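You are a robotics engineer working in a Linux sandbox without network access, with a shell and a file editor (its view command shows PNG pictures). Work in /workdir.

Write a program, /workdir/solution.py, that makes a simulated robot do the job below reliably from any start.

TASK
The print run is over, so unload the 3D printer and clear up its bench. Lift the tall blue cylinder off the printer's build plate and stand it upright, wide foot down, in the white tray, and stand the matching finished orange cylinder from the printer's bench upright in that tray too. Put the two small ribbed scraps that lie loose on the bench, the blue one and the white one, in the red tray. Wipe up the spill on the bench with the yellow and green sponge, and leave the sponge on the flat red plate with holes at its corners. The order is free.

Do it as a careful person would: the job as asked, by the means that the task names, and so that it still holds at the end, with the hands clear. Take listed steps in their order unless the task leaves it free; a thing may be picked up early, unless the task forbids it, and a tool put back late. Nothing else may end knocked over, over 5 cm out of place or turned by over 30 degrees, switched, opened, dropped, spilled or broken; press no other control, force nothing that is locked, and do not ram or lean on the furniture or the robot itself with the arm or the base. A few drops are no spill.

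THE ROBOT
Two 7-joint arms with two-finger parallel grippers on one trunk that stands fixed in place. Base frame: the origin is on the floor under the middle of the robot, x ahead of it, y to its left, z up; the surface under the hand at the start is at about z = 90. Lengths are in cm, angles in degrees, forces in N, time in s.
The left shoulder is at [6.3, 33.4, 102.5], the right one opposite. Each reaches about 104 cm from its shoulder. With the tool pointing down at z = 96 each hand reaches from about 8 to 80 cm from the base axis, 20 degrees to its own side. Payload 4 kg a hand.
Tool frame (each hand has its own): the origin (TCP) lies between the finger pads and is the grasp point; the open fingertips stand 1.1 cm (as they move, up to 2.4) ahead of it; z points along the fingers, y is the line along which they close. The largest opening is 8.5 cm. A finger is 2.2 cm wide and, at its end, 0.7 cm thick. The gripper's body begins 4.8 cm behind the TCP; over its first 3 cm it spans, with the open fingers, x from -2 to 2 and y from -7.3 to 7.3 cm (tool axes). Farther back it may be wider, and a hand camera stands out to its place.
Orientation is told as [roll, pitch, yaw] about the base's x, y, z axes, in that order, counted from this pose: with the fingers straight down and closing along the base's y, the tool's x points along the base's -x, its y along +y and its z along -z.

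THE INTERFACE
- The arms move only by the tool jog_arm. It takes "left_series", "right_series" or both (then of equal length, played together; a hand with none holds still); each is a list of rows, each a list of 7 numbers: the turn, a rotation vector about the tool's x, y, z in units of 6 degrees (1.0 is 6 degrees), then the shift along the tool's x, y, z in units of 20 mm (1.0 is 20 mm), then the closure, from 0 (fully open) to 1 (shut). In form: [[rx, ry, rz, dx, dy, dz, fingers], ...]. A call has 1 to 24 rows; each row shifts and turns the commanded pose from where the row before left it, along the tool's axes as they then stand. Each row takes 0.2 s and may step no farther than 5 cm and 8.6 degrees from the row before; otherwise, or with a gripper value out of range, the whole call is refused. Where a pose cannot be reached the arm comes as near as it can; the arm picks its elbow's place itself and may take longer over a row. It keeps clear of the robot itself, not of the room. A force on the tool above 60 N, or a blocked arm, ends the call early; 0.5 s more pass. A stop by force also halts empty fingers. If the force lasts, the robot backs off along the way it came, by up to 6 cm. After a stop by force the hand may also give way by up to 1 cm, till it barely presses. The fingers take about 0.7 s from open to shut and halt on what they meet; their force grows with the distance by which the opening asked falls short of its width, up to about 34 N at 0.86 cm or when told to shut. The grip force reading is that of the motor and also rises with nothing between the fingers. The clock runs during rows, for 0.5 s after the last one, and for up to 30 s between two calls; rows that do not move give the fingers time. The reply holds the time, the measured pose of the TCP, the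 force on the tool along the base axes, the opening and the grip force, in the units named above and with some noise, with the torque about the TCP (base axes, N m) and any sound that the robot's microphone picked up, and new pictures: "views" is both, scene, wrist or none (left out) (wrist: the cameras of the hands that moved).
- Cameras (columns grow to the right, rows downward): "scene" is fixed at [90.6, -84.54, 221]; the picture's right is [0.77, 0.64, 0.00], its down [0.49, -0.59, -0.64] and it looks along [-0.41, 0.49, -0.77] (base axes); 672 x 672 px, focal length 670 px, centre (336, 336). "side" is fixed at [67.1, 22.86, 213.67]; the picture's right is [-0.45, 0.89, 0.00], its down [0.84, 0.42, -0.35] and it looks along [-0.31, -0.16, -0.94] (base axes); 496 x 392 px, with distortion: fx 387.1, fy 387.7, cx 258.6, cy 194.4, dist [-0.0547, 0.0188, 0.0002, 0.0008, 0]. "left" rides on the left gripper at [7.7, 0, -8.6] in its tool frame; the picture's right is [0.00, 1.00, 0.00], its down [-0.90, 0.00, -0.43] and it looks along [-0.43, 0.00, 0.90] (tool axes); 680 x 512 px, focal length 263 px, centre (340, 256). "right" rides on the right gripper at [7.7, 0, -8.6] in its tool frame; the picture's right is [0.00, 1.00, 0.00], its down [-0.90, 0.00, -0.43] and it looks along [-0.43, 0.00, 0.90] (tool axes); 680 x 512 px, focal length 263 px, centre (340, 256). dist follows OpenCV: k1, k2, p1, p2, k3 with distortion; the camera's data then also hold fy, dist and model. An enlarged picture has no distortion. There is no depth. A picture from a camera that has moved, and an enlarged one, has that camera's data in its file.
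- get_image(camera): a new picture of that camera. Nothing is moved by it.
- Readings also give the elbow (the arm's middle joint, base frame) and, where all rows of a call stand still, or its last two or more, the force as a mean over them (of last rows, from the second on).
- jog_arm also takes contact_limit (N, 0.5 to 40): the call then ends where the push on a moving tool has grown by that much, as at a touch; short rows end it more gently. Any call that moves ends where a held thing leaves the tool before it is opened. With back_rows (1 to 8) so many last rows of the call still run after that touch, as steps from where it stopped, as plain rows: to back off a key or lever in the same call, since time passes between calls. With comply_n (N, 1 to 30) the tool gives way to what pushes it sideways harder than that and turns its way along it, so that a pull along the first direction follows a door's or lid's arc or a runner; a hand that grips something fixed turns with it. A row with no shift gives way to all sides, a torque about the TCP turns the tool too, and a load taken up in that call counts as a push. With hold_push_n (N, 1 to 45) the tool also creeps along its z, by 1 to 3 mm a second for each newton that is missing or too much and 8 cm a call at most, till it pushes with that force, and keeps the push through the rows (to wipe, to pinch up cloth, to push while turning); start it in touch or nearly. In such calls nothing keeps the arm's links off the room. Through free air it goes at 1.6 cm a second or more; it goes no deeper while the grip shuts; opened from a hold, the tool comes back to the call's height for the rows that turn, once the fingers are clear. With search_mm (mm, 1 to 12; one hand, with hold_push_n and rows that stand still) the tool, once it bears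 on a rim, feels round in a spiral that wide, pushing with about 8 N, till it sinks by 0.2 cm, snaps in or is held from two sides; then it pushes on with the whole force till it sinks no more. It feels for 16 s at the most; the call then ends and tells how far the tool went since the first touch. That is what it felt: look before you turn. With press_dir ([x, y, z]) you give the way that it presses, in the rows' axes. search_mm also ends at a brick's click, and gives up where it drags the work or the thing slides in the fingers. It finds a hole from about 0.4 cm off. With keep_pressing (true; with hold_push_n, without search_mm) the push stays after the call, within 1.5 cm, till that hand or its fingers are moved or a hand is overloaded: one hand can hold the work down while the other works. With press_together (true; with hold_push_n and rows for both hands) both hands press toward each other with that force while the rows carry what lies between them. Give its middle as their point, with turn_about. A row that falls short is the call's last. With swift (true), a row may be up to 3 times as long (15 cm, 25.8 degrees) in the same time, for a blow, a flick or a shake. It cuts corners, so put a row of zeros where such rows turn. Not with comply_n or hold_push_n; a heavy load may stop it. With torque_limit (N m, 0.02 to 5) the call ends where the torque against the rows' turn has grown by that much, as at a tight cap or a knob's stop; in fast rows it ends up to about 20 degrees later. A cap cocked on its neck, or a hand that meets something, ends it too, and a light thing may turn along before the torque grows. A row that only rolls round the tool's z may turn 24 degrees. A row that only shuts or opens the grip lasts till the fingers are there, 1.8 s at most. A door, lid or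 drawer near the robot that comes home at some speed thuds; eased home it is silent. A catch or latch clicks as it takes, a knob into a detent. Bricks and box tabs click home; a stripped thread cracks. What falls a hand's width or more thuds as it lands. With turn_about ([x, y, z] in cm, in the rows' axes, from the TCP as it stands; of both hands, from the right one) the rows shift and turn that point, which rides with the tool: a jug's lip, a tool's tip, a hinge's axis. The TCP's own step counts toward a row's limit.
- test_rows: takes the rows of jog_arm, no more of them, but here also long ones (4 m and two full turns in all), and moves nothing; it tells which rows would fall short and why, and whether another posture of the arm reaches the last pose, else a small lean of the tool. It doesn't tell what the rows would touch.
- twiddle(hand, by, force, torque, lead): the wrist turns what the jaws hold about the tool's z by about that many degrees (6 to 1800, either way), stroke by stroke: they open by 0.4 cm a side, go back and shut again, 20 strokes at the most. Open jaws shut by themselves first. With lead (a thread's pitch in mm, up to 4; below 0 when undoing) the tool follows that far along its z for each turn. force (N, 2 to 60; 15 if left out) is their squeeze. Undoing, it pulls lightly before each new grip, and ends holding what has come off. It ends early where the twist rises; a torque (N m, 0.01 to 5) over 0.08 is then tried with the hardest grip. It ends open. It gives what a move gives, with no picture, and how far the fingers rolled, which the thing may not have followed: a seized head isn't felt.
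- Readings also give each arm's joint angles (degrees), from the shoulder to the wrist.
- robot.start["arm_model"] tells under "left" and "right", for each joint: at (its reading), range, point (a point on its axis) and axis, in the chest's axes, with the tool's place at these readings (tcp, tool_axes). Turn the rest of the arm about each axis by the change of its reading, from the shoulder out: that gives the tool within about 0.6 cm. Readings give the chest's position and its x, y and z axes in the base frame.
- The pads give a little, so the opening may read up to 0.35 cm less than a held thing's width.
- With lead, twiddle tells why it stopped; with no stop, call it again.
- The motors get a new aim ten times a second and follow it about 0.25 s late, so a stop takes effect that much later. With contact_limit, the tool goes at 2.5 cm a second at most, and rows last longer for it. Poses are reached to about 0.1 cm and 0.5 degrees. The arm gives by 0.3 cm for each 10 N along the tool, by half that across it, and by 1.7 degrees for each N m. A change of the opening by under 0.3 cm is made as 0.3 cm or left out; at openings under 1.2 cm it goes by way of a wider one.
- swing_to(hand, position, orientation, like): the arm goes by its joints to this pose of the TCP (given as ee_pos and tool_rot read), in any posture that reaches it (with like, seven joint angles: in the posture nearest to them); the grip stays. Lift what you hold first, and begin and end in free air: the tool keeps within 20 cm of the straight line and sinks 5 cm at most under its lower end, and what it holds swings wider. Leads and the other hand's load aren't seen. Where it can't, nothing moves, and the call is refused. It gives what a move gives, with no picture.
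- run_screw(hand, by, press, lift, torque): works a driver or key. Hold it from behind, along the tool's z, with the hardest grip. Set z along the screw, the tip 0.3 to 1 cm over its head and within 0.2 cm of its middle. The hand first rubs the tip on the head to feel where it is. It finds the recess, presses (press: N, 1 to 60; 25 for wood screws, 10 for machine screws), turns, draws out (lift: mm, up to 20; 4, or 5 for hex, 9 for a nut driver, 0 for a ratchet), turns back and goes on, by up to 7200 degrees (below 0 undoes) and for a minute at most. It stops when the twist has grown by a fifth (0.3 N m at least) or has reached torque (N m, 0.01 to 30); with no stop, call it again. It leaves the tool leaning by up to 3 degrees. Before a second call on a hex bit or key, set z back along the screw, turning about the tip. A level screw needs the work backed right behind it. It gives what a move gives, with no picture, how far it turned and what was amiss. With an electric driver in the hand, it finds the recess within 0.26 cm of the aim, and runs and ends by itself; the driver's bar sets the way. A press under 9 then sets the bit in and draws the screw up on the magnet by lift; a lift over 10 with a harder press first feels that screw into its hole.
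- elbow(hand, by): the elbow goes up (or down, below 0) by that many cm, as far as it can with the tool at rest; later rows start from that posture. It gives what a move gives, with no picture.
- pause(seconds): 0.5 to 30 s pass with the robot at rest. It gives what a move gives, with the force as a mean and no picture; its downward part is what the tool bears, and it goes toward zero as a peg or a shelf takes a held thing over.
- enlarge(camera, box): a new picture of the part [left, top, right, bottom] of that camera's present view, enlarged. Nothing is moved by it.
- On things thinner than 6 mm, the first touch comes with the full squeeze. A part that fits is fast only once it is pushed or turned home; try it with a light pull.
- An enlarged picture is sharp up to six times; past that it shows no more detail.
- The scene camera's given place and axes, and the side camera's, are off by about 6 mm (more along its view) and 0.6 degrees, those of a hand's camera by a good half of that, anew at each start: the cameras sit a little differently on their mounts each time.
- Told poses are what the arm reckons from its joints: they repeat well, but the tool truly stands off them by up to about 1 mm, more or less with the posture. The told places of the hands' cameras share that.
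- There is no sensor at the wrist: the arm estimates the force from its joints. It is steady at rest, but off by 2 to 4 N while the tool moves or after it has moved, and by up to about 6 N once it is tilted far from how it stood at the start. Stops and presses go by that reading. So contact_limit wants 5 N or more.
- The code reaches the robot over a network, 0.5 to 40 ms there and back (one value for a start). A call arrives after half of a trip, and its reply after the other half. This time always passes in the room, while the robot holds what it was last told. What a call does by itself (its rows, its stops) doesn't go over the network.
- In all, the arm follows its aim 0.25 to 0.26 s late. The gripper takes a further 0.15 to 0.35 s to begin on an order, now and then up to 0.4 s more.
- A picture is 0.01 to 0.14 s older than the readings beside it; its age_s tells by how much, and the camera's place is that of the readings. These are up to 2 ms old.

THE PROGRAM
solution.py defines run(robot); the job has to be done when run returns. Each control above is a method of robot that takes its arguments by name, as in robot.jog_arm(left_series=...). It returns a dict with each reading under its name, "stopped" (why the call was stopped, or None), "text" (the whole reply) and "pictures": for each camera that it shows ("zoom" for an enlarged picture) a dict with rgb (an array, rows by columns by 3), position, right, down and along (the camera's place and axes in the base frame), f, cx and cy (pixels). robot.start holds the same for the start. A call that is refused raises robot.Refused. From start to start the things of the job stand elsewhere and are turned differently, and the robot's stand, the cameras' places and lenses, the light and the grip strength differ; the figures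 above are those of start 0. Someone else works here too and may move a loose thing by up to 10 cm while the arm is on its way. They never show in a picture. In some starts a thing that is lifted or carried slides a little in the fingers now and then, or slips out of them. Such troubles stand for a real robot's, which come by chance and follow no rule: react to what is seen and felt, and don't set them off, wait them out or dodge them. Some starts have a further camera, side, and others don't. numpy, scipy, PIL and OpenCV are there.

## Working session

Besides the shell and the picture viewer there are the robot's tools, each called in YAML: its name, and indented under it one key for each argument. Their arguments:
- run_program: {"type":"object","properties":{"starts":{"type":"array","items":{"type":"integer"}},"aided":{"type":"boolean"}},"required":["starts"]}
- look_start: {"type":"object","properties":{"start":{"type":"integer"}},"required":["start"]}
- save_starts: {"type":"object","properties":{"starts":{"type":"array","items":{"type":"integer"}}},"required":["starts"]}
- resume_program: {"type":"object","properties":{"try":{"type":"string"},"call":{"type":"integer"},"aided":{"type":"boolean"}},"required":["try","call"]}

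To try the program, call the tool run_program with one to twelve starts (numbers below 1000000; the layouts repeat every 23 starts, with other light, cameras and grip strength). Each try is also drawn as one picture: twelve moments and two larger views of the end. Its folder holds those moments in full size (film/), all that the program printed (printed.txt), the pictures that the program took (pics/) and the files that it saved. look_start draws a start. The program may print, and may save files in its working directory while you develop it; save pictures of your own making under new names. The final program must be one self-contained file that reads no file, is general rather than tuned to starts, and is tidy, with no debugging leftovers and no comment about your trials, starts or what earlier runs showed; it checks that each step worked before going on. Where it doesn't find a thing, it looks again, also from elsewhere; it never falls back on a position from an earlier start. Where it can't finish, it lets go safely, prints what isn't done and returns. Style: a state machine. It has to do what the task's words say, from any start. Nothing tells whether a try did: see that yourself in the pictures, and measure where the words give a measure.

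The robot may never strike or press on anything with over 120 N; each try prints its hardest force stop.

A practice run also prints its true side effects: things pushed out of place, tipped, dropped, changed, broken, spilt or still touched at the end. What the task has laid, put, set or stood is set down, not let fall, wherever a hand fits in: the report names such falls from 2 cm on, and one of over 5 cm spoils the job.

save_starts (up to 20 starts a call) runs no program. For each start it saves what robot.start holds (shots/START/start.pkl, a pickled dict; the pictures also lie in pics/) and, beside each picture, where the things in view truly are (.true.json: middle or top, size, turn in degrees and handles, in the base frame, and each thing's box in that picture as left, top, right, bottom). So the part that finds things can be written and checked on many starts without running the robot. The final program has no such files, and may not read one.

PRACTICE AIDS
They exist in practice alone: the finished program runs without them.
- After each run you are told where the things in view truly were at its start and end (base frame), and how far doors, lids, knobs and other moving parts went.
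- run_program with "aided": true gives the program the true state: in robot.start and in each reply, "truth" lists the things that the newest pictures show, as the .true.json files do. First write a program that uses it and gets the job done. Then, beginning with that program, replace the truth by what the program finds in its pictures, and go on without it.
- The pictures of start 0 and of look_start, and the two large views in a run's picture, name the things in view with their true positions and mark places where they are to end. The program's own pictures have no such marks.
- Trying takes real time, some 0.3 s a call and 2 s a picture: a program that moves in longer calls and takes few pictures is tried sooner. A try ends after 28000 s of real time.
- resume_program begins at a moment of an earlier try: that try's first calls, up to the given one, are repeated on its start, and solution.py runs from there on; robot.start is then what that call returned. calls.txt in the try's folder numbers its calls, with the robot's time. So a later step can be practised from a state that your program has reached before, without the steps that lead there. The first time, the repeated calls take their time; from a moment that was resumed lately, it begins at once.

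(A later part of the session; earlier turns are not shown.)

```bash
cd /workdir && cat src/1_shapes.py src/2_vision.py
```

```text
"""Unload the 3D printer and clear up its bench.

The job is a state machine (class Job). It finds everything with the hand cameras, looks
again just before each grasp and each set-down, and checks the outcome of every step.
Lengths are in cm and angles in degrees, in the base frame unless said otherwise.
"""
import copy
import heapq
import itertools
from collections import Counter
from contextlib import suppress
from dataclasses import dataclass, replace
from enum import Enum, auto
from functools import lru_cache

import cv2
import numpy as np
from scipy import ndimage
from scipy.optimize import minimize
from scipy.spatial.transform import Rotation

BENCH = 90.0
UP = np.array([0.0, 0.0, 1.0])
FINGERS_DOWN = np.diag([-1.0, 1.0, -1.0])
SIDE = {"left": 1, "right": -1}
FULLY_OPEN = 8.5

BLUE_CYLINDER, ORANGE_CYLINDER = "blue cylinder", "orange cylinder"
BLUE_SCRAP, WHITE_SCRAP = "blue scrap", "white scrap"
WHITE_TRAY, RED_TRAY, PLATE = "white tray", "red tray", "red plate"
SPONGE, SPILL, PRINTER = "sponge", "spill", "printer"
CYLINDERS = (BLUE_CYLINDER, ORANGE_CYLINDER)
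SCRAPS = (BLUE_SCRAP, WHITE_SCRAP)
TRAYS = (WHITE_TRAY, RED_TRAY)

SIZE = {WHITE_TRAY: (24.8, 16.8, 3.0), RED_TRAY: (15.7, 13.7, 3.5), PLATE: (12.0, 8.5, 1.8),
        SPONGE: (9.0, 6.0, 3.2), BLUE_SCRAP: (2.7, 2.0, 0.9), WHITE_SCRAP: (2.9, 2.1, 0.9)}
TRAY_RIM, TRAY_WALL, TRAY_FLOOR = 0.75, 1.2, 0.38
CYLINDER_HEIGHT, FOOT_RADIUS, STEM_RADIUS = 13.6, 3.05, 1.5
CYLINDER_PROFILE = ((0.0, FOOT_RADIUS), (1.2, FOOT_RADIUS), (5.1, STEM_RADIUS),
                    (CYLINDER_HEIGHT, STEM_RADIUS))

# The printer, measured from the middle of its build plate: (x from, x to, y from, y to, bottom, top).
BUILD_PLATE = 99.3
PRINTER_FRONT = -20.7
PRINT_BUTTON = np.array([-21.4, -24.8, 105.2])
PRINTER_PARTS = {
    "sill": (-20.7, 20, -15.0, 21.2, 90, 94.4),
    "rail": (-28.1, 20, -5.6, 5.6, 90, 97.7),
    "bed": (-6.0, 10, -9.0, 9.0, 90, BUILD_PLATE - 0.5),
    "left post": (-20.7, 20, 18.0, 21.2, 90, 132),
    "right post": (-20.7, 20, -18.0, -13.5, 90, 132),
    "left drive": (-14.0, 20, 12.0, 21.2, 90, 132),
    "right drive": (-14.0, 20, -18.0, -8.5, 90, 132),
    "gantry": (-20.7, 20, -18.0, 21.2, 117, 132),
    "control box": (-21.3, 20, -34.0, -14.6, 90, 113),
    "buttons": (-22.5, -20, -33.0, -22.5, 93.5, 107),
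    "socket": (-23.3, -20, -32.5, -28.3, 93.5, 96),
    "things to its left": (-18.0, 20, 21.2, 90.0, 90, 114),
    "things to its right": (-18.0, 20, -110.0, -34.0, 90, 110),
}


class Setback(Exception):
    """A step did not work out as planned."""


# ---------------------------------------------------------------------------- geometry

def unit(vector):
    return np.asarray(vector, float) / max(np.linalg.norm(vector), 1e-9)


def heading(yaw):
    return np.array([np.cos(np.radians(yaw)), np.sin(np.radians(yaw)), 0.0])


def bearing(vector):
    return float(np.degrees(np.arctan2(vector[1], vector[0])))


def spin(yaw):
    return np.column_stack([heading(yaw), heading(yaw + 90), UP])


def tip_over(lean):
    """The rotation that swings a plumb line toward `lean` (x, y) by the length of `lean`."""
    return Rotation.from_rotvec([lean[1], -lean[0], 0.0], degrees=True).as_matrix()


def attitude(yaw, lean=(0.0, 0.0)):
    """Tool axes: fingers down, turned by `yaw`, then swung toward `lean`."""
    return tip_over(lean) @ spin(yaw) @ FINGERS_DOWN


def turn_between(axes, other):
    """The rotation vector, in degrees and in the first axes, that leads to the other ones."""
    return Rotation.from_matrix(axes.T @ other).as_rotvec(degrees=True)


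def angle_between(axes, other):
    return float(np.degrees(np.arccos(np.clip((np.sum(axes * other) - 1) / 2, -1, 1))))


def lattice(*axes):
    return np.array(list(itertools.product(*axes)), float)


def ring(radius, z, count=16):
    return np.array([radius * heading(yaw) + z * UP for yaw in np.arange(count) * 360 / count])


def optimise(score, start, steps):
    """The parameters near `start` with the highest score."""
    simplex = np.vstack([start, start + np.diag(steps)])
    options = {"initial_simplex": simplex, "xatol": 0.02, "fatol": np.inf, "maxfev": 300}
    return minimize(lambda q: -score(q), start, method="Nelder-Mead", options=options).x


@dataclass(eq=False)
class Pose:
    origin: np.ndarray
    axes: np.ndarray

    def outward(self, points):
        return np.asarray(points) @ self.axes.T + self.origin

    def inward(self, points):
        return (np.asarray(points) - self.origin) @ self.axes

    def shifted(self, shift):
        return Pose(self.origin + shift, self.axes)

    def __matmul__(self, other):
        return Pose(self.outward(other.origin), self.axes @ other.axes)

    def inverse(self):
        return Pose(self.inward(np.zeros(3)), self.axes.T)


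@dataclass(eq=False)
class Block:
    """An upright obstacle: a rectangle, grown by `radius`, between two heights."""
    centre: np.ndarray
    yaw: float
    half: tuple
    bottom: float
    top: float
    radius: float = 0.0

    def __post_init__(self):
        self.axes = spin(self.yaw)[:2, :2]
        reach = np.abs(self.axes) @ self.half + self.radius
        self.bounds = (*(self.centre[:2] - reach), self.bottom, *(self.centre[:2] + reach), self.top)

    def distance(self, points):
        local = np.abs((points[..., :2] - self.centre[:2]) @ self.axes) - self.half
        flat = np.linalg.norm(np.maximum(local, 0), axis=-1) + np.minimum(local.max(-1), 0) - self.radius
        height = np.maximum(points[..., 2] - self.top, self.bottom - points[..., 2])
        apart = np.hypot(np.maximum(flat, 0), np.maximum(height, 0))
        return apart + np.minimum(np.maximum(flat, height), 0)


def clearance(points, blocks, enough=4.0):
    """The least distance of a set of points (or of each of several sets) from the blocks."""
    least = np.full(points.shape[:-2], float(enough))
    cloud = points.reshape(-1, 3)
    low, high = cloud.min(0) - enough, cloud.max(0) + enough
    for block in blocks:
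        if all(block.bounds[i] < high[i] and block.bounds[i + 3] > low[i] for i in range(3)):
            least = np.minimum(least, block.distance(points).min(-1))
    return least


@dataclass(eq=False)
class Thing:
    """Something that was seen. Its pose is that of the middle of its underside."""
    name: str
    pose: Pose
    outline: np.ndarray = None

    @property
    def yaw(self):
        return bearing(self.pose.axes[:, 0])

    @property
    def upright(self):
        return self.pose.axes[2, 2] > np.cos(np.radians(10))

    @property
    def middle(self):
        height = CYLINDER_HEIGHT if self.name in CYLINDERS else SIZE.get(self.name, (0, 0, 0))[2]
        return self.pose.outward(UP * height / 2)

    def parts(self):
        """The corner points of the convex parts that make up the thing."""
        return [self.pose.outward(part) for part in PARTS[self.name]]

    def skin(self):
        """Points all over the thing's surface."""
        if self.name in CYLINDERS:
            heights = np.linspace(0, CYLINDER_HEIGHT, 9)
            radii = np.interp(heights, *zip(*CYLINDER_PROFILE))
            return self.pose.outward(np.vstack([ring(r, z, 12) for r, z in zip(radii, heights)]))
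        steps = np.linspace(-0.5, 0.5, 5)
        return self.pose.outward(lattice(steps, steps, (0, 1)) * SIZE[self.name])

    def depth_in(self, point):
        """How far `point` lies inside the thing's rectangle, seen from above."""
        return float(np.min(np.array(SIZE[self.name][:2]) / 2 - np.abs(self.pose.inward(point)[:2])))

    def blocks(self):
        origin, yaw = self.pose.origin, self.yaw
        if self.name == SPILL:
            return []
        if self.name == PRINTER:
            return [Block(origin + [(x0 + x1) / 2, (y0 + y1) / 2, 0], 0, ((x1 - x0) / 2, (y1 - y0) / 2), z0, z1)
                    for x0, x1, y0, y1, z0, z1 in PRINTER_PARTS.values()]
        if self.name in CYLINDERS and self.upright:
            return [Block(origin, 0, (0, 0), origin[2], origin[2] + height, radius)
                    for height, radius in ((3.5, FOOT_RADIUS), (5.5, 2.3), (CYLINDER_HEIGHT, STEM_RADIUS))]
        if self.name in CYLINDERS:
            beads = [(self.pose.outward(UP * height), radius)
                     for height, radius in ((1.5, 3.4), (4.5, 2.2), (7, 1.8), (9.5, 1.8), (12, 1.9))]
            return [Block(bead, 0, (0, 0), BENCH, bead[2] + radius, radius) for bead, radius in beads]
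        length, width, height = SIZE[self.name]
        top = origin[2] + height
        if self.name not in TRAYS:
            return [Block(origin, yaw, (length / 2, width / 2), origin[2], top)]
        x, y, wall = (length - TRAY_WALL) / 2, (width - TRAY_WALL) / 2, TRAY_WALL / 2
        return [Block(self.pose.outward(at), yaw, half, BENCH, top) for sign in (1, -1)
                for at, half in (((sign * x, 0, 0), (wall, width / 2)), ((0, sign * y, 0), (length / 2, wall)))]


def rounded_box(size, corner=0.1, taper=0.0):
    """The corner points of a box that is narrower by `taper` all round at its bottom."""
    arc = np.array([corner * heading(yaw) for yaw in range(15, 360, 30)])
    return np.vstack([arc + np.sign(arc) * (np.array(size) / 2 - corner - inset) + z * UP
                      for inset, z in ((taper, 0), (0, size[2]))])


PARTS = {name: [rounded_box(size, *{RED_TRAY: (1.6, 1.0), SPONGE: (0.6,)}.get(name, ()))]
         for name, size in SIZE.items()}
PARTS.update({name: [np.vstack([ring(r, z) for z, r in CYLINDER_PROFILE[:3]]),
                     np.vstack([ring(r, z) for z, r in CYLINDER_PROFILE[2:]])] for name in CYLINDERS})


def flat_thing(name, x, y, yaw=0.0, z=BENCH):
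    return Thing(name, Pose(np.array([x, y, z], float), spin(yaw)))


def moved(old, new):
    """How far any part of a thing is from where it was, as far as its shape lets one tell."""
    if old.name in SCRAPS:
        return float(np.linalg.norm(new.middle - old.middle))
    if old.name in CYLINDERS:
        ends = [np.zeros(3), CYLINDER_HEIGHT * UP]
        return float(np.linalg.norm(new.pose.outward(ends) - old.pose.outward(ends), axis=1).max())
    turn = np.radians((new.yaw - old.yaw + 90) % 180 - 90)
    return float(np.linalg.norm((new.middle - old.middle)[:2]) + abs(turn) * SIZE[old.name][1] / 2)


def fingertip(width):
    """How far the fingertips stand ahead of the TCP at this opening."""
    return float(np.sqrt(5.715 ** 2 - (width / 2 - 0.5) ** 2) - 3.28)


def finger_parts(width):
    """The corner points of the convex parts of both fingers and the palm, in the tool frame."""
    tip, gap = fingertip(width), width / 2
    pad = lattice((-1.1, 1.1), (gap, gap + 0.7), (tip, tip - 3.75))
    back = lattice((-0.8, 0.8), (gap + 0.7, gap + 1.4), (tip - 0.6, tip - 3.75))
    joint = lattice((-1.6, 1.6), (gap + 0.3, gap + 2.6), (tip - 4.3,))
    knuckle = lattice((-2.0, 2.0), (1.0, 6.3 + gap / 4.25), (-7.0, -9.0))
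    finger = [np.vstack([pad, back]), np.vstack([back[1::2], joint]), np.vstack([joint, knuckle])]
    palm = np.vstack([lattice((-1.2, 1.2), (-3.2, 3.2), (-4.8,)), lattice((-3.2, 3.2), (-3.8, 3.8), (-7.5,))])
    return finger + [part * (1, -1, 1) for part in finger] + [palm]


@lru_cache(maxsize=None)
def hand_cloud(width):
    """Points all over the hand, its camera and the wrist, in the tool frame."""
    tip, gap = fingertip(width), width / 2
    knuckle = 6.3 + gap / 4.25
    depths, inner, outer, half = zip((-9, 0, knuckle, 2), (-7, 0, knuckle, 2), (tip - 4.3, gap, gap + 2.6, 1.7),
                                     (tip - 3.2, gap, gap + 1.6, 1.1), (tip - 0.6, gap, gap + 1.4, 1),
                                     (tip, gap, gap + 0.7, 1))
    finger = np.vstack([lattice(np.array([-1, 0, 1]) * np.interp(z, depths, half),
                                (np.interp(z, depths, inner), np.interp(z, depths, outer)), [z])
                        for z in (tip, *np.linspace(tip - 0.6, -9, 12))])
    body = [ring(3.9, z, 12) for z in np.arange(-7.5, -24, -2.5)] + [ring(5.0, z, 12) for z in (-26, -30, -35)]
    camera = [(x, y, z) for x, z in ((9.9, -10.6), (8.8, -8.4), (6.6, -9.4), (7.7, -11.7)) for y in (-1.3, 1.3)]
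    fittings = [lattice([-5], (-1.5, 1.5), (-8.3, -12)), lattice((3, 5.5, 8), (-4.6, -2, 0, 2, 4.6), (-14.3, -16.5))]
    return np.vstack([finger, finger * (1, -1, 1), *body, camera, *fittings])


# ---------------------------------------------------------------------------- pictures

# Colours once the bench is made grey: (hue from, hue to, least saturation, least brightness).
COLOURS = {
    "red": [(-18, 9, 0.33, 0.2)],
    "orange": [(8, 29, 0.66, 0.25)],
    "blue": [(182, 228, 0.3, 0.1)],
    "sponge": [(95, 170, 0.25, 0.18), (41, 95, 0.48, 0.25)],
    "green": [(80, 122, 0.33, 0.25)],
    "amber": [(22, 42, 0.22, 0.5)],
}
COLOUR_OF = {RED_TRAY: "red", PLATE: "red", SPONGE: "sponge", BLUE_SCRAP: "blue",
             BLUE_CYLINDER: "blue", ORANGE_CYLINDER: "orange"}
MAP_X, MAP_Y = np.arange(5, 85, 0.5), np.arange(-125, 85, 0.5)


def blur(image, sigma):
    return cv2.GaussianBlur(image.astype(np.float32), (0, 0), sigma)


def disc(radius):
    return cv2.getStructuringElement(cv2.MORPH_ELLIPSE, (2 * int(round(radius)) + 1,) * 2)


def grow(mask, radius):
    return cv2.dilate(mask.astype(np.uint8), disc(radius)) > 0


def blobs(mask, least=8):
    """The outlines of the connected patches of a mask."""
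    contours = cv2.findContours(mask.astype(np.uint8), cv2.RETR_EXTERNAL, cv2.CHAIN_APPROX_NONE)[0]
    return [contour[:, 0] for contour in contours if cv2.contourArea(contour) >= least]


def area(outline):
    return cv2.contourArea(outline[:, :2].astype(np.float32))


def map_points(z):
    x, y = np.meshgrid(MAP_X, MAP_Y, indexing="ij")
    return np.dstack([x, y, np.full_like(x, z)])


class View:
    """A hand camera's picture, with its colours told relative to those of the bench."""

    def __init__(self, picture, tool, width, mount=None):
        self.tool, self.width, self.f = tool, width, picture["f"]
        self.centre = np.array([picture["cx"], picture["cy"]]) - 0.5
        self.told = Pose(np.array(picture["position"], float),
                         np.column_stack([picture[key] for key in ("right", "down", "along")]))
        rgb = blur(picture["rgb"], 0.6)
        self.shape = rgb.shape[:2]
        balanced = rgb / self.bench_colour(rgb)
        self.rgb, self.grey = balanced, balanced.mean(2)
        self.hue, self.saturation, self.value = cv2.split(cv2.cvtColor(balanced, cv2.COLOR_RGB2HSV))
        self.hue[self.hue > 300] -= 360
        self.correct(mount or Pose(np.zeros(3), np.eye(3)))

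    @staticmethod
    def bench_colour(rgb):
        pixels = rgb[:300:3, ::3].reshape(-1, 3)
        pale = pixels[pixels.min(1) > 0.58 * pixels.max(1)]
        if len(pale) < 200:
            pale = pixels
        brightness = pale.sum(1)
        return np.median(pale[brightness > 0.7 * np.percentile(brightness, 85)], axis=0).astype(np.float32)

    def correct(self, mount):
        """Allow for how the camera sits on its mount, and work out what the hand hides."""
        self.camera = self.told @ mount
        self.clear = ~grow(self.silhouette([self.tool.outward(part) for part in finger_parts(self.width)]), 5)

    def hide(self, thing):
        self.clear = self.clear & ~grow(self.silhouette(thing.parts()), 14)

    def project(self, points, camera=None):
        local = (camera or self.camera).inward(points)
        return self.centre + self.f * local[..., :2] / np.maximum(local[..., 2:], 0.3)

    def rays(self, pixels):
        flat = (np.asarray(pixels, float) - self.centre) / self.f
        return np.concatenate([flat, np.ones_like(flat[..., :1])], -1) @ self.camera.axes.T

    def onto(self, pixels, z):
        """Where the pixels' lines of sight meet the level z."""
        rays = self.rays(pixels)
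        return self.camera.origin + rays * (z - self.camera.origin[2]) / np.minimum(rays[..., 2:], -1e-3)

    def scale(self, point):
        """Pixels per cm at a point."""
        return self.f / np.maximum(self.camera.inward(point)[..., 2], 1.0)

    @property
    def bench_scale(self):
        """Pixels per cm on the bench ahead of the fingers."""
        return float(self.scale(self.onto(self.centre - (0, 80), BENCH)))

    def sample(self, image, points):
        pixels = self.project(points).astype(np.float32)
        grid = pixels if pixels.ndim == 3 else pixels[None]
        values = cv2.remap(image.astype(np.float32), grid, None, cv2.INTER_LINEAR)
        return values.reshape(pixels.shape[:-1])

    def sees(self, points):
        return self.sample(self.clear, points) > 0.99

    def colour(self, name):
        mask = np.zeros(self.shape, bool)
        for low, high, saturation, value in COLOURS[name]:
            mask |= (self.hue > low) & (self.hue < high) & (self.saturation > saturation) & (self.value > value)
        return mask & self.clear

    def hulls(self, parts):
        return [cv2.convexHull(np.clip(self.project(part), -4000, 4000).astype(np.float32))[:, 0] for part in parts]

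    def silhouette(self, parts):
        canvas = np.zeros(self.shape, np.uint8)
        for hull in self.hulls(parts):
            cv2.fillConvexPoly(canvas, np.round(hull * 16).astype(np.int32), 1, shift=4)
        return canvas > 0


def mount_error(views):
    """How a hand camera is off its told place, from where it shows the open fingers."""
    view = views[0]
    brightest = np.minimum(np.max([other.grey for other in views], axis=0), 0.8)
    gap, tip = FULLY_OPEN / 2, fingertip(FULLY_OPEN)
    edges = [((0.92, gap + 0.15, tip), (0.92, gap + 0.55, tip), (0, 0, 1), 6),
             ((0.7, gap, tip), (-0.7, gap, tip), (0, -1, 0), 6),
             ((-0.92, gap, tip - 0.4), (-0.92, gap, tip - 3.0), (0, -1, 0), 8)]
    points = np.vstack([np.linspace(a, b, count) for a, b, _, count in edges])
    normals = np.vstack([np.tile(normal, (count, 1)) for _, _, normal, count in edges])
    points, normals = np.vstack([points, points * (1, -1, 1)]), np.vstack([normals, normals * (1, -1, 1)])
    sides = np.array([points + normals, points - normals])
    in_camera = np.mean([other.told.inward(other.tool.outward(sides)) for other in views], axis=0)
    middle, across = in_camera.mean(0), in_camera[0] - in_camera.mean(0)

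    def contrast(shift_and_roll, reach):
        camera = Pose(shift_and_roll[:3], spin(shift_and_roll[3]))
        outer, inner = (ndimage.map_coordinates(brightest, view.project(at, camera).T[::-1], order=1)
                        for at in (middle + reach * across, middle - reach * across))
        return np.mean(outer - inner) - 0.004 * shift_and_roll[3] ** 2

    steps = np.arange(-1.0, 1.01, 0.25)
    error = max(lattice(steps, steps, steps, [0]), key=lambda q: contrast(q, 0.3))
    for reach in (0.25, 0.15, 0.08):
        error = optimise(lambda q: contrast(q, reach), error, (0.1, 0.1, 0.1, 0.3))
    return Pose(error[:3], spin(error[3]))
```

```bash
cd /workdir && ls runs | tail -12; cat dev/pic.py dev/s.py dev/debug.py dev/drop.py dev/k.py dev/r.py
```

```text
021_start40
022_start17
022_start18
022_start19
022_start25
022_start41
022_start48
023_start23
023_start26
023_start29
023_start31
023_start32
"""pic.py RUN [-crop l,t,r,b] [-k scale] [-n cols] call numbers... -> /tmp/a.png"""
import sys,glob,pickle,cv2,numpy as np
a=sys.argv[1:]; run=glob.glob(f'/workdir/runs/{a.pop(0)}*')[0]
crop=None;k=0.75;n=3;g=0.8
while a and a[0].startswith('-'):
    o=a.pop(0);v=a.pop(0)
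    if o=='-crop':crop=list(map(int,v.split(',')))
    if o=='-k':k=float(v)
    if o=='-n':n=int(v)
    if o=='-g':g=float(v)
V=pickle.load(open(run+'/views.pkl','rb'))['views']
fs=sorted((f for f in glob.glob(run+'/pics/*.png') if not f.split('/')[-1].startswith('000')),key=lambda f:int(f.split('/')[-1].split('_')[0]))
m={v['n']:f for v,f in zip(V,fs)}
o=[]
for c in a:
    i=cv2.imread(m[int(c)])
    if crop:i=i[crop[1]:crop[3],crop[0]:crop[2]]
    i=cv2.resize(i,None,fx=k,fy=k,interpolation=cv2.INTER_AREA if k<1 else cv2.INTER_CUBIC)
    i=(255*(i/255.)**g).astype('uint8'); cv2.putText(i,c,(5,15),0,.5,(0,255,255),1); o.append(i)
n=min(n,len(o))
while len(o)%n:o.append(np.zeros_like(o[0]))
cv2.imwrite('/tmp/a.png',np.vstack([np.hstack(o[i:i+n]) for i in range(0,len(o),n)]))
"""short digest of run logs"""
import sys,glob,re
for d in sorted(glob.glob(f'/workdir/runs/{sys.argv[1]}*')):
    L=open(d+'/log.txt').read().split('\n'); st=''
    print('#',d.split('/')[-1],[l for l in L if l.startswith('==')][-1][-20:],'looks',sum(l.startswith(' look') for l in L))
    seen=set()
    for l in L:
        if l.startswith('=='): st=l[3:].split(' cpu')[0]
        if re.search(r'SETBACK|ELBOW|UNTWIST|MOVED|test:|route .*None|clean False|place False|find .* None',l) and not ('SURVEY' in st and 'blue cyl' in l):
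            k=re.sub(r'[-\d.]+','',st+l)
            if k not in seen: print('  ',st,'|',l.strip()[:int(sys.argv[2]) if sys.argv[2:] else 110])
            seen.add(k)
import time as _time, pickle as _pk
_LOGF=open('log.txt','w')
def _log(*a):
    _LOGF.write(' '.join(str(x) for x in a)+'\n'); _LOGF.flush()
np.set_printoptions(precision=2,suppress=True,linewidth=200)
_VIEWS=[]
def _wrap(cls,name,after):
    f=getattr(cls,name)
    def g(self,*a,**k):
        t=_time.process_time(); r=f(self,*a,**k); after(self,r,_time.process_time()-t,*a,**k); return r
    setattr(cls,name,g)
def _desc(t): return 'None' if t is None else f'{t.pose.origin} yaw {t.yaw:.0f}'+('' if t.upright else f' axis {t.pose.axes[:,2]}')+(f' area {area(t.outline):.1f}' if t.outline is not None else '')
def _state(name):
    f=getattr(Job,name)
    def g(self):
        _log('==',name.upper(),self.name,f'call {_N[0]} cpu {_time.process_time():.0f}')
        try: return f(self)
        except Setback as e: _log('!! SETBACK',e); raise
        finally:
            _pk.dump(dict(views=_VIEWS),open('views.pkl','wb'))
    setattr(Job,name,g)
for _s in State:
    if _s is not State.END: _state(_s.name.lower())
_Q=[0]
_nm=Bench.note_moves
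def _note_moves(self,view,but):
    old=dict(self.things); _Q[0]=1
    try: _nm(self,view,but)
    finally: _Q[0]=0
    for n,t in self.things.items():
        if old.get(n) is not t: _log('  MOVED',n,_desc(old[n]),'->',_desc(t))
Bench.note_moves=_note_moves
def _found(self,r,t,name,views):
    if _Q[0]: LOG.clear(); return
    _log('  find',name,_desc(r),'|',str([np.round(x,2) if isinstance(x,float) else x for x in LOG[-1:]]).replace('np.float64','').replace('array','')[:150]); LOG.clear()
_wrap(Bench,'find',_found)
def _looked(self,r,t):
    _log(f' look {_N[0]:03d}_{self.hand}',self.present_stance().round().astype(int).tolist(),'w',self.width,'j',np.round(self.joints).astype(int).tolist())
    _VIEWS.append(dict(n=_N[0],hand=self.hand,width=self.width,mount=None if self.mount is None else (self.mount.origin,self.mount.axes),held=None if self.held is None else (self.held.name,self.held.pose.origin,self.held.pose.axes)))
_wrap(Arm,'look',_looked)
_wrap(Arm,'route',lambda self,r,t,goal,*a,**k: (r is None or t>1.5) and _log('  route',self.hand,self.stance(goal).round(),r and len(r),f'{t:.1f}s'))
_wrap(Arm,'jog',lambda self,r,t,rows,**k: r and _log('  stop',r[11:75],self.tool.origin,'w',self.width))
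_wrap(Arm,'untwist',lambda self,r,t,*a,**k: _log('  UNTWIST',self.hand,np.round(self.joints).astype(int).tolist(),self.tool.origin))
_re=Arm.raise_elbow
def _raise(self):
    e=self.elbow.copy(); j=np.round(self.joints).astype(int).tolist(); _re(self)
    if self.highest_elbow(self.tool)[2]-e[2]>4: _log('  ELBOW',self.hand,e,j,'->',self.elbow,np.round(self.joints).astype(int).tolist())
Arm.raise_elbow=_raise
_wrap(Arm,'feel',lambda self,r,t,*a: _log('  feel left',round(r,2),self.tool.origin))
_wrap(Arm,'fingers',lambda self,r,t,o: _log('  fingers',round(o,2),self.width))
_wrap(Job,'reach',lambda self,r,t: r is State.GRIP and _log('  grasp',self.arm.hand,self.arm.stance(self.plan.pose),'open',round(self.plan.opening,2),'room',np.round(self.arm.room(self.plan,self.bench.blocks(self.name),0,3),2),f'{t:.1f}s'))
_wrap(Job,'bring_to',lambda self,r,t,arm,p: _log('  place',r and (arm.stance(self.plan.pose).round(1).tolist(),round(float(arm.room(self.plan,self.bench.blocks(PLATE),0,3)),2),round(float(self.plan.cost),1)),f'{t:.1f}s'))
_wrap(Job,'look_around',lambda self,r,t,arm: _log('  mount',arm.mount.origin,round(bearing(arm.mount.axes[:,0]),2)))
_wrap(Job,'survey',lambda self,r,t: _log('  clutter',[(b.centre.round().tolist(),np.round(b.half,1).tolist()) for b in self.bench.clutter]))
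_CL=[None]
def _clutter(self,r,t,v):
    c=[(b.centre.round().tolist(),np.round(b.half).tolist()) for b in self.clutter]
    if [x[0] for x in c]!=_CL[0]: _log('  clutter now',c)
    _CL[0]=[x[0] for x in c]
_wrap(Bench,'note_ground',_clutter)
_wrap(Job,'reach_level',lambda self,r,t,arm,p: _log('  LEVEL',r,arm.hand,np.round(arm.joints).astype(int).tolist()))
_wrap(Job,'stroke',lambda self,r,t,arm,a,b: _log('  stroke',a.origin,b.origin))
_wrap(Job,'is_clean',lambda self,r,t,v: _log('  clean',r,LOG[-1:]))
_fih=find_in_hand
def find_in_hand(view,thing):
    r=_fih(view,thing); _log('  in hand',r and (view.tool.inward(r.middle)-view.tool.inward(thing.middle),turn_between(view.tool.axes.T@thing.pose.axes,view.tool.axes.T@r.pose.axes).round()),np.round(LOG[-1],2)); return r
_fl=find_litter
def find_litter(view,tray,a):
    r=_fl(view,tray,a); _log('  litter',[(b.centre.round(1).tolist(),np.round(b.half,1).tolist()) for b in r]); return r
_N=[0]
class _Robot:
    def __init__(s,r): s._r=r
    def __getattr__(s,n):
        f=getattr(s._r,n)
        if n in('start','Refused'): return f
        def g(**k):
            _N[0]+=1; r=f(**k)
            if n=='test_rows' and 'fall short' in r['text']: _log('  test:',r['text'][:200].replace('\n',' '))
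            if n=='jog_arm' and 'short' in r['text']: _log('  jog:',[x[:220] for x in r['text'].split('\n') if 'short' in x])
            return r
        return g
def print(*a):
    import builtins
    _log('PRINT',*a); s=' '.join(map(str,a)); builtins.print(s if s.startswith('Not') else s[:70])
def run(robot):
    Job(_Robot(robot)).run()
_DROPPED=set(); _JOB=[None]; _ST=[None]
_ji=Job.__init__
def _init(self,robot):
    _ji(self,robot); _JOB[0]=self; self._dice=np.random.default_rng(int(abs(robot.start['left_ee_pos'][0])*1000))
Job.__init__=_init
_bt=Job.bring_to
def _bring(self,arm,plans):
    _ST[0]=1
    try: return _bt(self,arm,plans)
    finally: _ST[0]=0
Job.bring_to=_bring
_tr=Arm.travel
def _travel(self,poses):
    j=_JOB[0]
    if _ST[0] and self.held is not None and self.held.name in DROP and self.held.name not in _DROPPED and len(poses)>2:
        _DROPPED.add(self.held.name); idx=list(range(1,len(poses)))
        if self.held.name in SCRAPS:
            idx=[i for i in idx if j.bench.things[WHITE_TRAY].depth_in(poses[i].origin)>0.5] or idx
        i=int(j._dice.choice(idx)); _tr(self,poses[:i+1]); c=self.closure
        _log('  DROP',self.held.name,self.load().pose.origin)
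        self.fingers(min(8.5,self.width+(3.5 if self.held.name!=BLUE_SCRAP else 2))); self.robot.pause(seconds=1); self.fingers(8.5*(1-c))
        raise Setback('DROP '+str(self.load().pose.origin.round()))
    _tr(self,poses)
Arm.travel=_travel
"""kinematic mock for planning tests"""
from d import *
START=pickle.load(open('/workdir/shots/0/start.pkl','rb'))
class FakeRobot:
    class Refused(Exception): pass
    start=START
def bench_of(l):
    b=Bench(); T=TRUTH[l]; c=T['blue cylinder']['centre']
    b.things[PRINTER]=flat_thing(PRINTER,c[0],c[1],0,0)
    for n,k in TN.items():
        if k not in T: continue
        t=T[k]; y=t.get('yaw') or 0
        if n==SPONGE:
            cc=np.array(t['corners']); y=bearing(cc[1]-cc[0]) if np.linalg.norm((cc[1]-cc[0])[:2])>7.5 else bearing(cc[2]-cc[1])
        b.things[n]=flat_thing(n,*t['centre'][:2],y,BUILD_PLATE if n==BLUE_CYLINDER else BENCH)
        if n in SCRAPS: b.things[n].outline=b.things[n].pose.outward(ring(1,0.5,8)*(1.35,1.05,1))
    b.things[SPILL]=flat_thing(SPILL,c[0]-54.3,c[1]+5.3); b.things[SPILL].outline=b.things[SPILL].pose.outward(ring(3.8,0))
    b.clutter=[Block(np.array([c[0]+x,c[1]+y]),0,h,90,96.5,.2) for x,y,h in ((-28.3,-40.2,(3,1.5)),(-26.8,24.8,(1.2,1.2)),(-31.3,30.8,(1.8,1.8)),(-27,58,(4,5.4)))]
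    g=map_points(BENCH); b.bare=(g[...,0]>c[0]-63)&(g[...,0]<c[0]-21)
    return b
def job_of(l):
    j=Job.__new__(Job); j.arms=[Arm(FakeRobot,h) for h in ('right','left')]; j.bench=bench_of(l)
    j.arm,j.name,j.plan=j.arms[0],None,None; j.done,j.slipped,j.tries=set(),set(),Counter(); j.wiped=False
    for a in j.arms: put(a,a.pose_of(np.array([23,a.side*58,124,100,0,0.])))
    return j
def put(a,pose):
    a.tool=pose; a.joints=list(a.joints); a.joints[6]=a.side*(180-a.stance(pose)[3])
    reach=a.wrist(pose)-a.shoulder; span=np.linalg.norm(reach); n=unit(np.cross(UP,reach)); al=(UPPER_ARM**2-FOREARM**2+span**2)/(2*span)
    a.elbow=a.shoulder+(al*reach+np.sqrt(max(0,UPPER_ARM**2-al**2))*np.cross(reach,n))/span
ROWS=[0]
def _move(a,poses,**k):
    for p in poses:
        t=np.linalg.norm(turn_between(a.tool.axes,p.axes)); d=np.linalg.norm(p.origin-a.tool.origin)
        assert t<8.5 and d<4.9,(t,d)
        put(a,p); ROWS[0]+=1
Arm.move=_move; Arm.raise_elbow=lambda a:None; Arm.reaches=lambda a,p,o:True
def _f(a,o): a.width=max(o,3.0)
Arm.fingers=_f
"""replay views of a run: from r import *; R=Run('009'); v=R.view(175)"""
from d import *
import glob,pickle
class Run:
    def __init__(s,name):
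        s.dir=glob.glob(f'/workdir/runs/{name}*')[0]
        V=pickle.load(open(s.dir+'/views.pkl','rb'))['views']
        fs=sorted((f for f in glob.glob(s.dir+'/pics/*.png') if not f.split('/')[-1].startswith('000')),key=lambda f:int(f.split('/')[-1].split('_')[0]))
        s.info={v['n']:dict(v,file=f) for v,f in zip(V,fs)}
        s.mounts={v['hand']:v['mount'] for v in V if v['mount'] is not None}
        s.t={int(l.split()[0]):float(l.split()[1]) for l in open(s.dir+'/calls.txt') if l.split()[0].isdigit()}
    def view(s,n):
        i=s.info[n]; v=fview(i['file'],i['width'],Pose(*s.mounts[i['hand']]))
        v.held=None if i['held'] is None else Thing(i['held'][0],v.tool@Pose(*i['held'][1:]))
        return v
```

```bash
cd /workdir && grep -n "" runs/023_start31/log.txt | sed -n '/call 26[0-9]/,/call 33[0-9]/p' | cut -c1-190 | head -70; sed -n '296,313p' runs/023_start31/calls.txt | cut -c1-200
```

```text
237:== CARRY blue cylinder call 260 cpu 30
238:  DROP blue cylinder [ 48.19   9.2  100.99]
239:  fingers 6.54 6.53
240:  fingers 0.0 0.0
241:!! SETBACK DROP [ 48.   9. 101.]
242:PRINT carry (blue cylinder): DROP [ 48.   9. 101.]
243:== RECOVER blue cylinder call 265 cpu 30
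244:  fingers 6.0 6.0
245:== CHOOSE blue cylinder call 267 cpu 30
246:== FIND blue cylinder call 267 cpu 30
247: look 270_right [32, -16, 122, 266, 0, 0] w 6.0 j [43, 1, 10, 74, 0, 106, 87]
248:  find white tray [ 29.9  -14.07  90.  ] yaw 143 | [(np.float32(0.096), (1.0), (1.0), ([14, 14, 14, 14]))]
249: look 273_right [45, 2, 120, 201, 7, 13] w 6.0 j [48, 20, 18, 56, -13, 91, 26]
250:  find blue cylinder [ 45.37 -11.41  93.05] yaw -31 axis [-0.85  0.51 -0.12] | [(0.87)]
251:  clutter now [([50.0, -33.0], [3.0, 2.0]), ([51.0, 65.0], [4.0, 5.0]), ([14.0, -30.0], [1.0, 1.0]), ([14.0, 23.0], [1.0, 2.0])]
252: look 276_right [37, -10, 115, 202, 1, 0] w 6.0 j [50, 9, 17, 78, -2, 93, 26]
253:  find blue cylinder [ 45.47 -11.49  93.05] yaw -31 axis [-0.85  0.51 -0.12] | [(0.9)]
254:  clutter now [([50.0, -33.0], [3.0, 2.0]), ([51.0, 65.0], [4.0, 5.0]), ([14.0, 23.0], [1.0, 2.0])]
255:== REACH blue cylinder call 276 cpu 32
256:!! SETBACK there is no clear way to grasp it
257:PRINT reach (blue cylinder): there is no clear way to grasp it
258:== RECOVER blue cylinder call 276 cpu 32
259:== CHOOSE blue cylinder call 276 cpu 32
260:== FIND blue cylinder call 276 cpu 32
261: look 279_right [29, -16, 122, 202, 0, 0] w 6.0 j [52, -3, 14, 77, 1, 106, 22]
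262:  find white tray [ 30.24 -14.08  90.  ] yaw 143 | [(np.float32(0.097), (1.0), (1.0), ([14, 14, 14, 14]))]
263: look 282_right [35, -8, 115, 159, 0, 0] w 6.0 j [52, 9, 15, 77, -2, 94, -17]
264:  find blue cylinder [ 45.44 -11.54  93.05] yaw -31 axis [-0.85  0.51 -0.12] | [(0.92)]
265:  clutter now [([50.0, -33.0], [3.0, 2.0]), ([51.0, 65.0], [4.0, 5.0])]
266:== REACH blue cylinder call 282 cpu 33
267:  fingers 6.5 6.53
268:  grasp right [ 36.5   -6.19  92.83 287.02   0.     0.  ] open 6.5 room 0.26 4.9s
269:== GRIP blue cylinder call 285 cpu 38
270: look 286_right [36, -6, 101, 287, 0, 0] w 6.53 j [41, 16, 0, 96, 0, 69, 108]
271:  find blue cylinder [ 45.53 -11.6   93.05] yaw -31 axis [-0.85  0.51 -0.12] | [(0.92)]
272: look 288_right [37, -6, 99, 287, 0, 0] w 6.53 j [41, 17, 0, 98, 0, 66, 108]
273:  find blue cylinder [ 45.57 -11.55  93.05] yaw -31 axis [-0.85  0.5  -0.12] | [(0.92)]
274:  feel left 0.05 [36.63 -6.26 92.86]
275:  fingers 0 3.83
276:== CARRY blue cylinder call 294 cpu 38
277:  place ([35.7, -18.9, 100.7, 309.8, -33.4, 90.9], 1.83, 1.7) 0.3s
278: look 299_right [36, -19, 106, 310, -34, 91] w 3.83 j [-27, 48, -9, 110, -52, 106, 158]
279:  in hand (array([0., 0., 0.]), array([0., 0., 0.])) [0.74 0.75]
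280:== SET_DOWN blue cylinder call 299 cpu 38
281:  feel left 0.08 [ 35.63 -18.84 101.91]
282:  stop row 11 (right hand): the force on the tool changed by as much as [ 35.66 -18.92 101.07] w 3.83
283:  feel left 1.84 [ 35.66 -18.92 101.07]
284:  fingers 6.0 6.03
285:== CHECK blue cylinder call 303 cpu 38
286: look 308_right [38, -19, 122, 316, 0, 0] w 6.0 j [-5, 9, -36, 67, 5, 106, 131]
287:  find blue cylinder [ 36.58 -17.7   90.38] yaw 0 | [(0.94)]
288:== CHOOSE blue cylinder call 308 cpu 39
289:== FIND orange cylinder call 308 cpu 39
290: look 311_right [33, -14, 122, 324, 0, 0] w 6.0 j [-1, 6, -41, 70, 4, 106, 141]
291:  find white tray [20.25 -5.75 90.  ] yaw 109 | [(np.float32(0.078), (0.8), (1.0), ([ 6, 14, 11, 14]))]
292:  clutter now [([50.0, -33.0], [3.0, 2.0]), ([51.0, 65.0], [4.0, 5.0]), ([14.0, -0.0], [1.0, 1.0]), ([10.0, 11.0], [16.0, 5.0]), ([9.0, -16.0], [11.0, 4.0])]
293: look 314_right [23, -5, 122, 319, 0, 0] w 6.0 j [16, 7, -52, 69, 6, 106, 134]
294:  find white tray [20.1  -5.63 90.  ] yaw 110 | [(np.float32(0.088), (1.0), (1.0), ([14, 14, 14, 14]))]
295:  clutter now [([50.0, -33.0], [3.0, 2.0]), ([51.0, 65.0], [4.0, 5.0]), ([14.0, -0.0], [1.0, 1.0]), ([10.0, 8.0], [12.0, 5.0]), ([9.0, -16.0], [11.0, 4.0])]
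296: look 317_right [32, -60, 121, 325, 0, 0] w 6.0 j [-37, 10, 11, 65, -2, 106, 148]
297:  find orange cylinder [ 32.01 -56.52  90.  ] yaw 0 | [(0.83)]
298:== REACH orange cylinder call 317 cpu 40
299:  fingers 7.5 7.51
300:  grasp right [ 32.01 -56.52 100.6  311.88   0.     0.  ] open 7.5 room 3.0 0.6s
301:== GRIP orange cylinder call 320 cpu 40
302: look 321_right [32, -56, 110, 312, 0, 0] w 7.51 j [-34, 5, 10, 91, -1, 84, 133]
303:  find orange cylinder [ 32.09 -56.41  90.  ] yaw 0 | [(0.87)]
304: look 323_right [32, -56, 107, 312, 0, 0] w 7.51 j [-34, 6, 9, 96, -1, 78, 134]
305:  find orange cylinder [ 32.1  -56.38  90.  ] yaw 0 | [(0.88)]
306:  feel left 0.08 [ 32.13 -56.37 100.53]
296 434.6 s jog_arm
297 436.7 s jog_arm
298 438.3 s jog_arm
299 438.3 s get_image
300 440.4 s jog_arm
301 443.1 s jog_arm
302 444.5 s jog_arm
303 446.0 s jog_arm
304 446.1 s test_rows
305 448.2 s jog_arm
306 450.5 s jog_arm
307 451.8 s jog_arm
308 451.8 s get_image
309 452.2 s test_rows
310 453.4 s jog_arm
311 453.4 s get_image
312 453.9 s test_rows
313 455.4 s jog_arm
```

```bash
cd /workdir && python3 dev/pic.py 023_start31 -k 0.6 282 288 299 308 311 314
```

```text
(no output)
```

View /tmp/a.png

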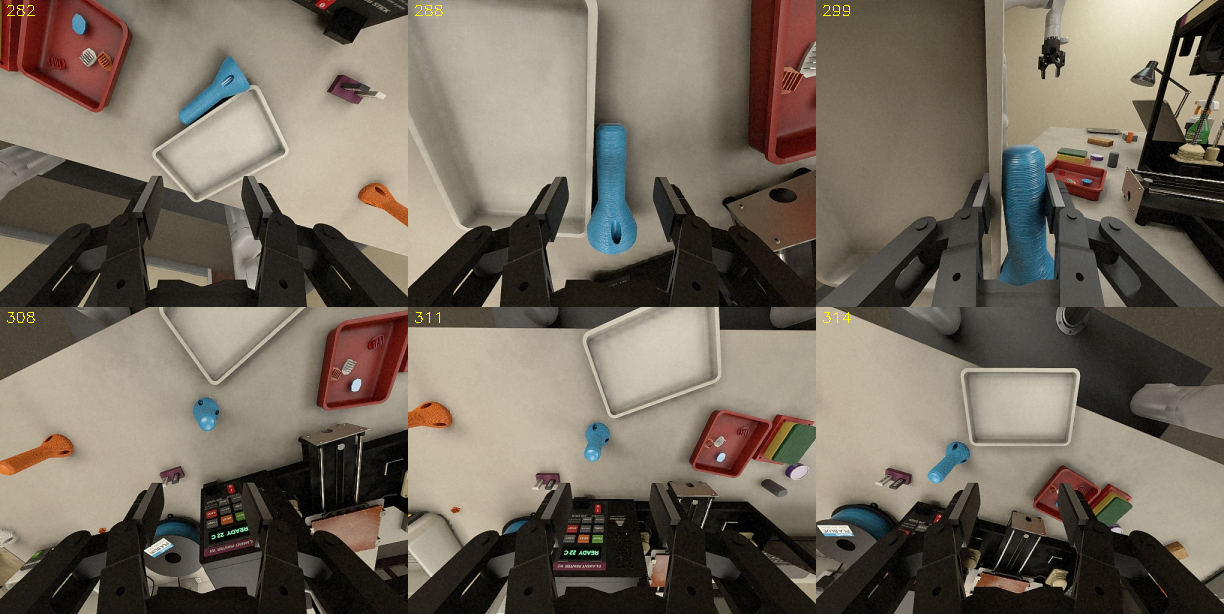

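```bash
cd /workdir && grep -h "stop" runs/0[12]*/log.txt | grep -v "force on the tool changed" | cut -c1-140 | head -40; echo; for f in runs/0{19,20,21,22}*/log.txt; do awk -v f=$f '/^== /{st=$2" "$3" "$4} /fingers 0 /{ if (st ~ /GRIP/) printf "%s:%s ", substr(st,6,8), $3 } /fingers 4.9 /{printf "sp:%s ",$3} END{print ""}' $f; done
```

```text
  stop row 18 (left hand): the held thing left the tool; the commanded  [ 52.56  19.64 100.25] w 0.0
!! SETBACK stopped in row 18 (left hand): the held thing left the tool; the commanded pose is now the measured one
PRINT carry (blue scrap): stopped in row 18 (left hand): the held thing left the tool; the commanded pose is now the measured one
  stop row 9 (right hand): the held thing left the tool; the commanded  [ 36.16 -31.34  99.65] w 0.0
!! SETBACK stopped in row 9 (right hand): the held thing left the tool; the commanded pose is now the measured one
PRINT carry (white scrap): stopped in row 9 (right hand): the held thing left the tool; the commanded pose is now the measured one
  stop row 16 (right hand): the held thing left the tool; the commanded [ 38.98 -13.83  99.62] w 0.0
!! SETBACK stopped in row 16 (right hand): the held thing left the tool; the commanded pose is now the measured one
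PRINT carry (white scrap): stopped in row 16 (right hand): the held thing left the tool; the commanded pose is now the measured one
  stop row 9 (right hand): the held thing left the tool; the commanded  [40.44  5.5  99.59] w 0.0
!! SETBACK stopped in row 9 (right hand): the held thing left the tool; the commanded pose is now the measured one
PRINT carry (blue scrap): stopped in row 9 (right hand): the held thing left the tool; the commanded pose is now the measured one
  stop row 18 (right hand): the held thing left the tool; the commanded [ 42.07   4.72 100.2 ] w 0.0
!! SETBACK stopped in row 18 (right hand): the held thing left the tool; the commanded pose is now the measured one
PRINT carry (white scrap): stopped in row 18 (right hand): the held thing left the tool; the commanded pose is now the measured one
  stop row 15 (right hand): the held thing left the tool; the commanded [41.68 16.23 99.83] w 0.0
!! SETBACK stopped in row 15 (right hand): the held thing left the tool; the commanded pose is now the measured one
PRINT carry (white scrap): stopped in row 15 (right hand): the held thing left the tool; the commanded pose is now the measured one
  stop row 4 (right hand): the held thing left the tool; the commanded  [ 29.   -32.2   99.39] w 0.0
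!! SETBACK stopped in row 4 (right hand): the held thing left the tool; the commanded pose is now the measured one
PRINT carry (white scrap): stopped in row 4 (right hand): the held thing left the tool; the commanded pose is now the measured one
  stop row 6 (left hand): the held thing left the tool; the commanded p [46.88 22.77 95.41] w 0.0
!! SETBACK stopped in row 6 (left hand): the held thing left the tool; the commanded pose is now the measured one
PRINT set_down (blue scrap): stopped in row 6 (left hand): the held thing left the tool; the commanded pose is now the measured one
  stop row 3 (left hand): the held thing left the tool; the commanded p [59.04  6.17 95.66] w 0.0
!! SETBACK stopped in row 3 (left hand): the held thing left the tool; the commanded pose is now the measured one
PRINT recover (blue scrap): stopped in row 3 (left hand): the held thing left the tool; the commanded pose is now the measured one
  stop row 3 (left hand): the held thing left the tool; the commanded p [59.13  6.25 95.63] w 0.0
!! SETBACK stopped in row 3 (left hand): the held thing left the tool; the commanded pose is now the measured one
PRINT recover (blue scrap): stopped in row 3 (left hand): the held thing left the tool; the commanded pose is now the measured one
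  stop row 10 (right hand): the held thing left the tool; the commanded [ 43.65 -17.25  99.6 ] w 0.0
!! SETBACK stopped in row 10 (right hand): the held thing left the tool; the commanded pose is now the measured one
PRINT carry (white scrap): stopped in row 10 (right hand): the held thing left the tool; the commanded pose is now the measured one
  stop row 24 (right hand): the held thing left the tool; the commanded [31.64 -9.07 99.4 ] w 0.0
!! SETBACK stopped in row 24 (right hand): the held thing left the tool; the commanded pose is now the measured one
PRINT carry (white scrap): stopped in row 24 (right hand): the held thing left the tool; the commanded pose is now the measured one
  stop row 4 (left hand): the held thing left the tool; the commanded p [ 37.74 -28.76 105.58] w 0.0
!! SETBACK stopped in row 4 (left hand): the held thing left the tool; the commanded pose is now the measured one
PRINT carry (blue cylinder): stopped in row 4 (left hand): the held thing left the tool; the commanded pose is now the measured one
  stop row 19 (right hand): the held thing left the tool; the commanded [ 30.39 -19.61  99.29] w 0.0

white sc:0.0 white sc:1.4 blue scr:1.4 sp:5.08 sp:5.12 sp:5.08 blue cyl:3.04 orange c:3.08 sp:5.12 sp:5.12 sp:5.08 sp:5.08 sp:5.08 sp:5.12 
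white sc:1.79 white sc:2.13 blue scr:1.41 sp:5.13 blue cyl:3.04 orange c:3.08 
white sc:1.78 sp:5.04 blue cyl:3.04 blue cyl:3.08 orange c:3.08 blue scr:2.24 
white sc:0.0 white sc:1.43 blue scr:1.4 sp:5.08 blue cyl:3.05 orange c:3.08 
white sc:1.79 white sc:2.88 blue scr:1.79 blue cyl:3.04 orange c:3.07 
white sc:1.81 blue scr:0.0 blue scr:1.41 sp:5.12 blue cyl:3.04 orange c:3.09 
white sc:1.68 blue scr:1.45 sp:4.88 blue cyl:3.04 orange c:3.07 
white sc:1.4 blue scr:1.8 sp:5.08 blue cyl:3.04 orange c:3.08 
white sc:1.4 blue scr:2.24 sp:5.04 blue cyl:3.04 orange c:3.08 
white sc:1.8 blue scr:2.28 blue scr:2.64 sp:5.09 blue cyl:3.05 
white sc:1.39 blue scr:1.85 sp:5.12 blue cyl:3.07 orange c:3.07 
white sc:1.4 blue scr:1.4 sp:4.96 blue cyl:3.04 orange c:3.08 
white sc:1.8 blue scr:1.8 sp:5.08 blue cyl:3.04 orange c:3.08 
white sc:1.4 blue scr:1.4 sp:5.07 blue cyl:3.04 orange c:3.08 
white sc:1.4 blue scr:1.4 sp:5.07 blue cyl:3.05 orange c:3.08 
white sc:1.44 blue scr:1.4 sp:5.11 blue cyl:3.04 orange c:3.08 
white sc:1.79 white sc:1.41 blue scr:1.79 sp:5.09 blue cyl:3.04 orange c:3.07 
white sc:1.8 blue scr:1.84 sp:4.82 blue cyl:3.02 orange c:3.1 
white sc:1.8 blue scr:2.28 sp:5.09 blue cyl:3.05 orange c:3.07 
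white sc:1.87 blue scr:1.8 sp:5.11 blue cyl:3.05 orange c:3.07 white sc:1.39 
white sc:1.82 blue scr:2.21 sp:5.05 blue cyl:3.04 orange c:3.07 awk: fatal: cannot open file `runs/019*/log.txt' for reading: No such file or directory
```

```bash
cd /workdir && for f in runs/0{18,20,21,22,23}*/log.txt; do echo -n "$(basename $(dirname $f)) "; grep -E "  clean|stroke" $f | awk '{printf "%s ", ($1=="stroke"?"s":$2)}'; echo; done | column -c 200; grep -h -A6 "== WIPE" runs/022*/log.txt | grep look | cut -c1-60; grep -h "in hand" runs/02[012]*/log.txt | grep -v "array(\[0., 0., 0.\]), array(\[0., 0., 0.\])" | cut -c1-110 | head -20
```

```text
 look 174_left [28, 18, 112, 95, 0, 0] w 5.06 j [55, -8, 18,
 look 145_left [27, 19, 112, 94, 0, 0] w 5.09 j [52, -9, 16,
  in hand (array([0.31, 0.  , 0.3 ]), array([-0., -1.,  0.])) [0.86 0.95]
  in hand (array([ 0.27, -0.  ,  0.4 ]), array([0., 2., 0.])) [0.86 0.95]
  in hand (array([0.19, 0.  , 0.46]), array([-0., -2.,  0.])) [0.87 0.96]
  in hand (array([-0.14,  0.  ,  0.86]), array([ 0., -2.,  0.])) [0.85 0.94]
  in hand (array([-0.13,  0.  ,  0.61]), array([-0.,  9., -0.])) [0.84 0.93]
  in hand (array([-0.38,  0.  ,  3.53]), array([-0.,  0., -0.])) [0.8  0.89]
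  in hand (array([ 0.02, -0.  ,  0.63]), array([-0.,  0., -0.])) [0.85 0.94]
  in hand (array([-0.09,  0.  ,  0.62]), array([-0., 10., -0.])) [0.82 0.92]
  in hand (array([0.28, 0.  , 0.41]), array([ 0., -1., -0.])) [0.86 0.96]bash: column: command not found
```

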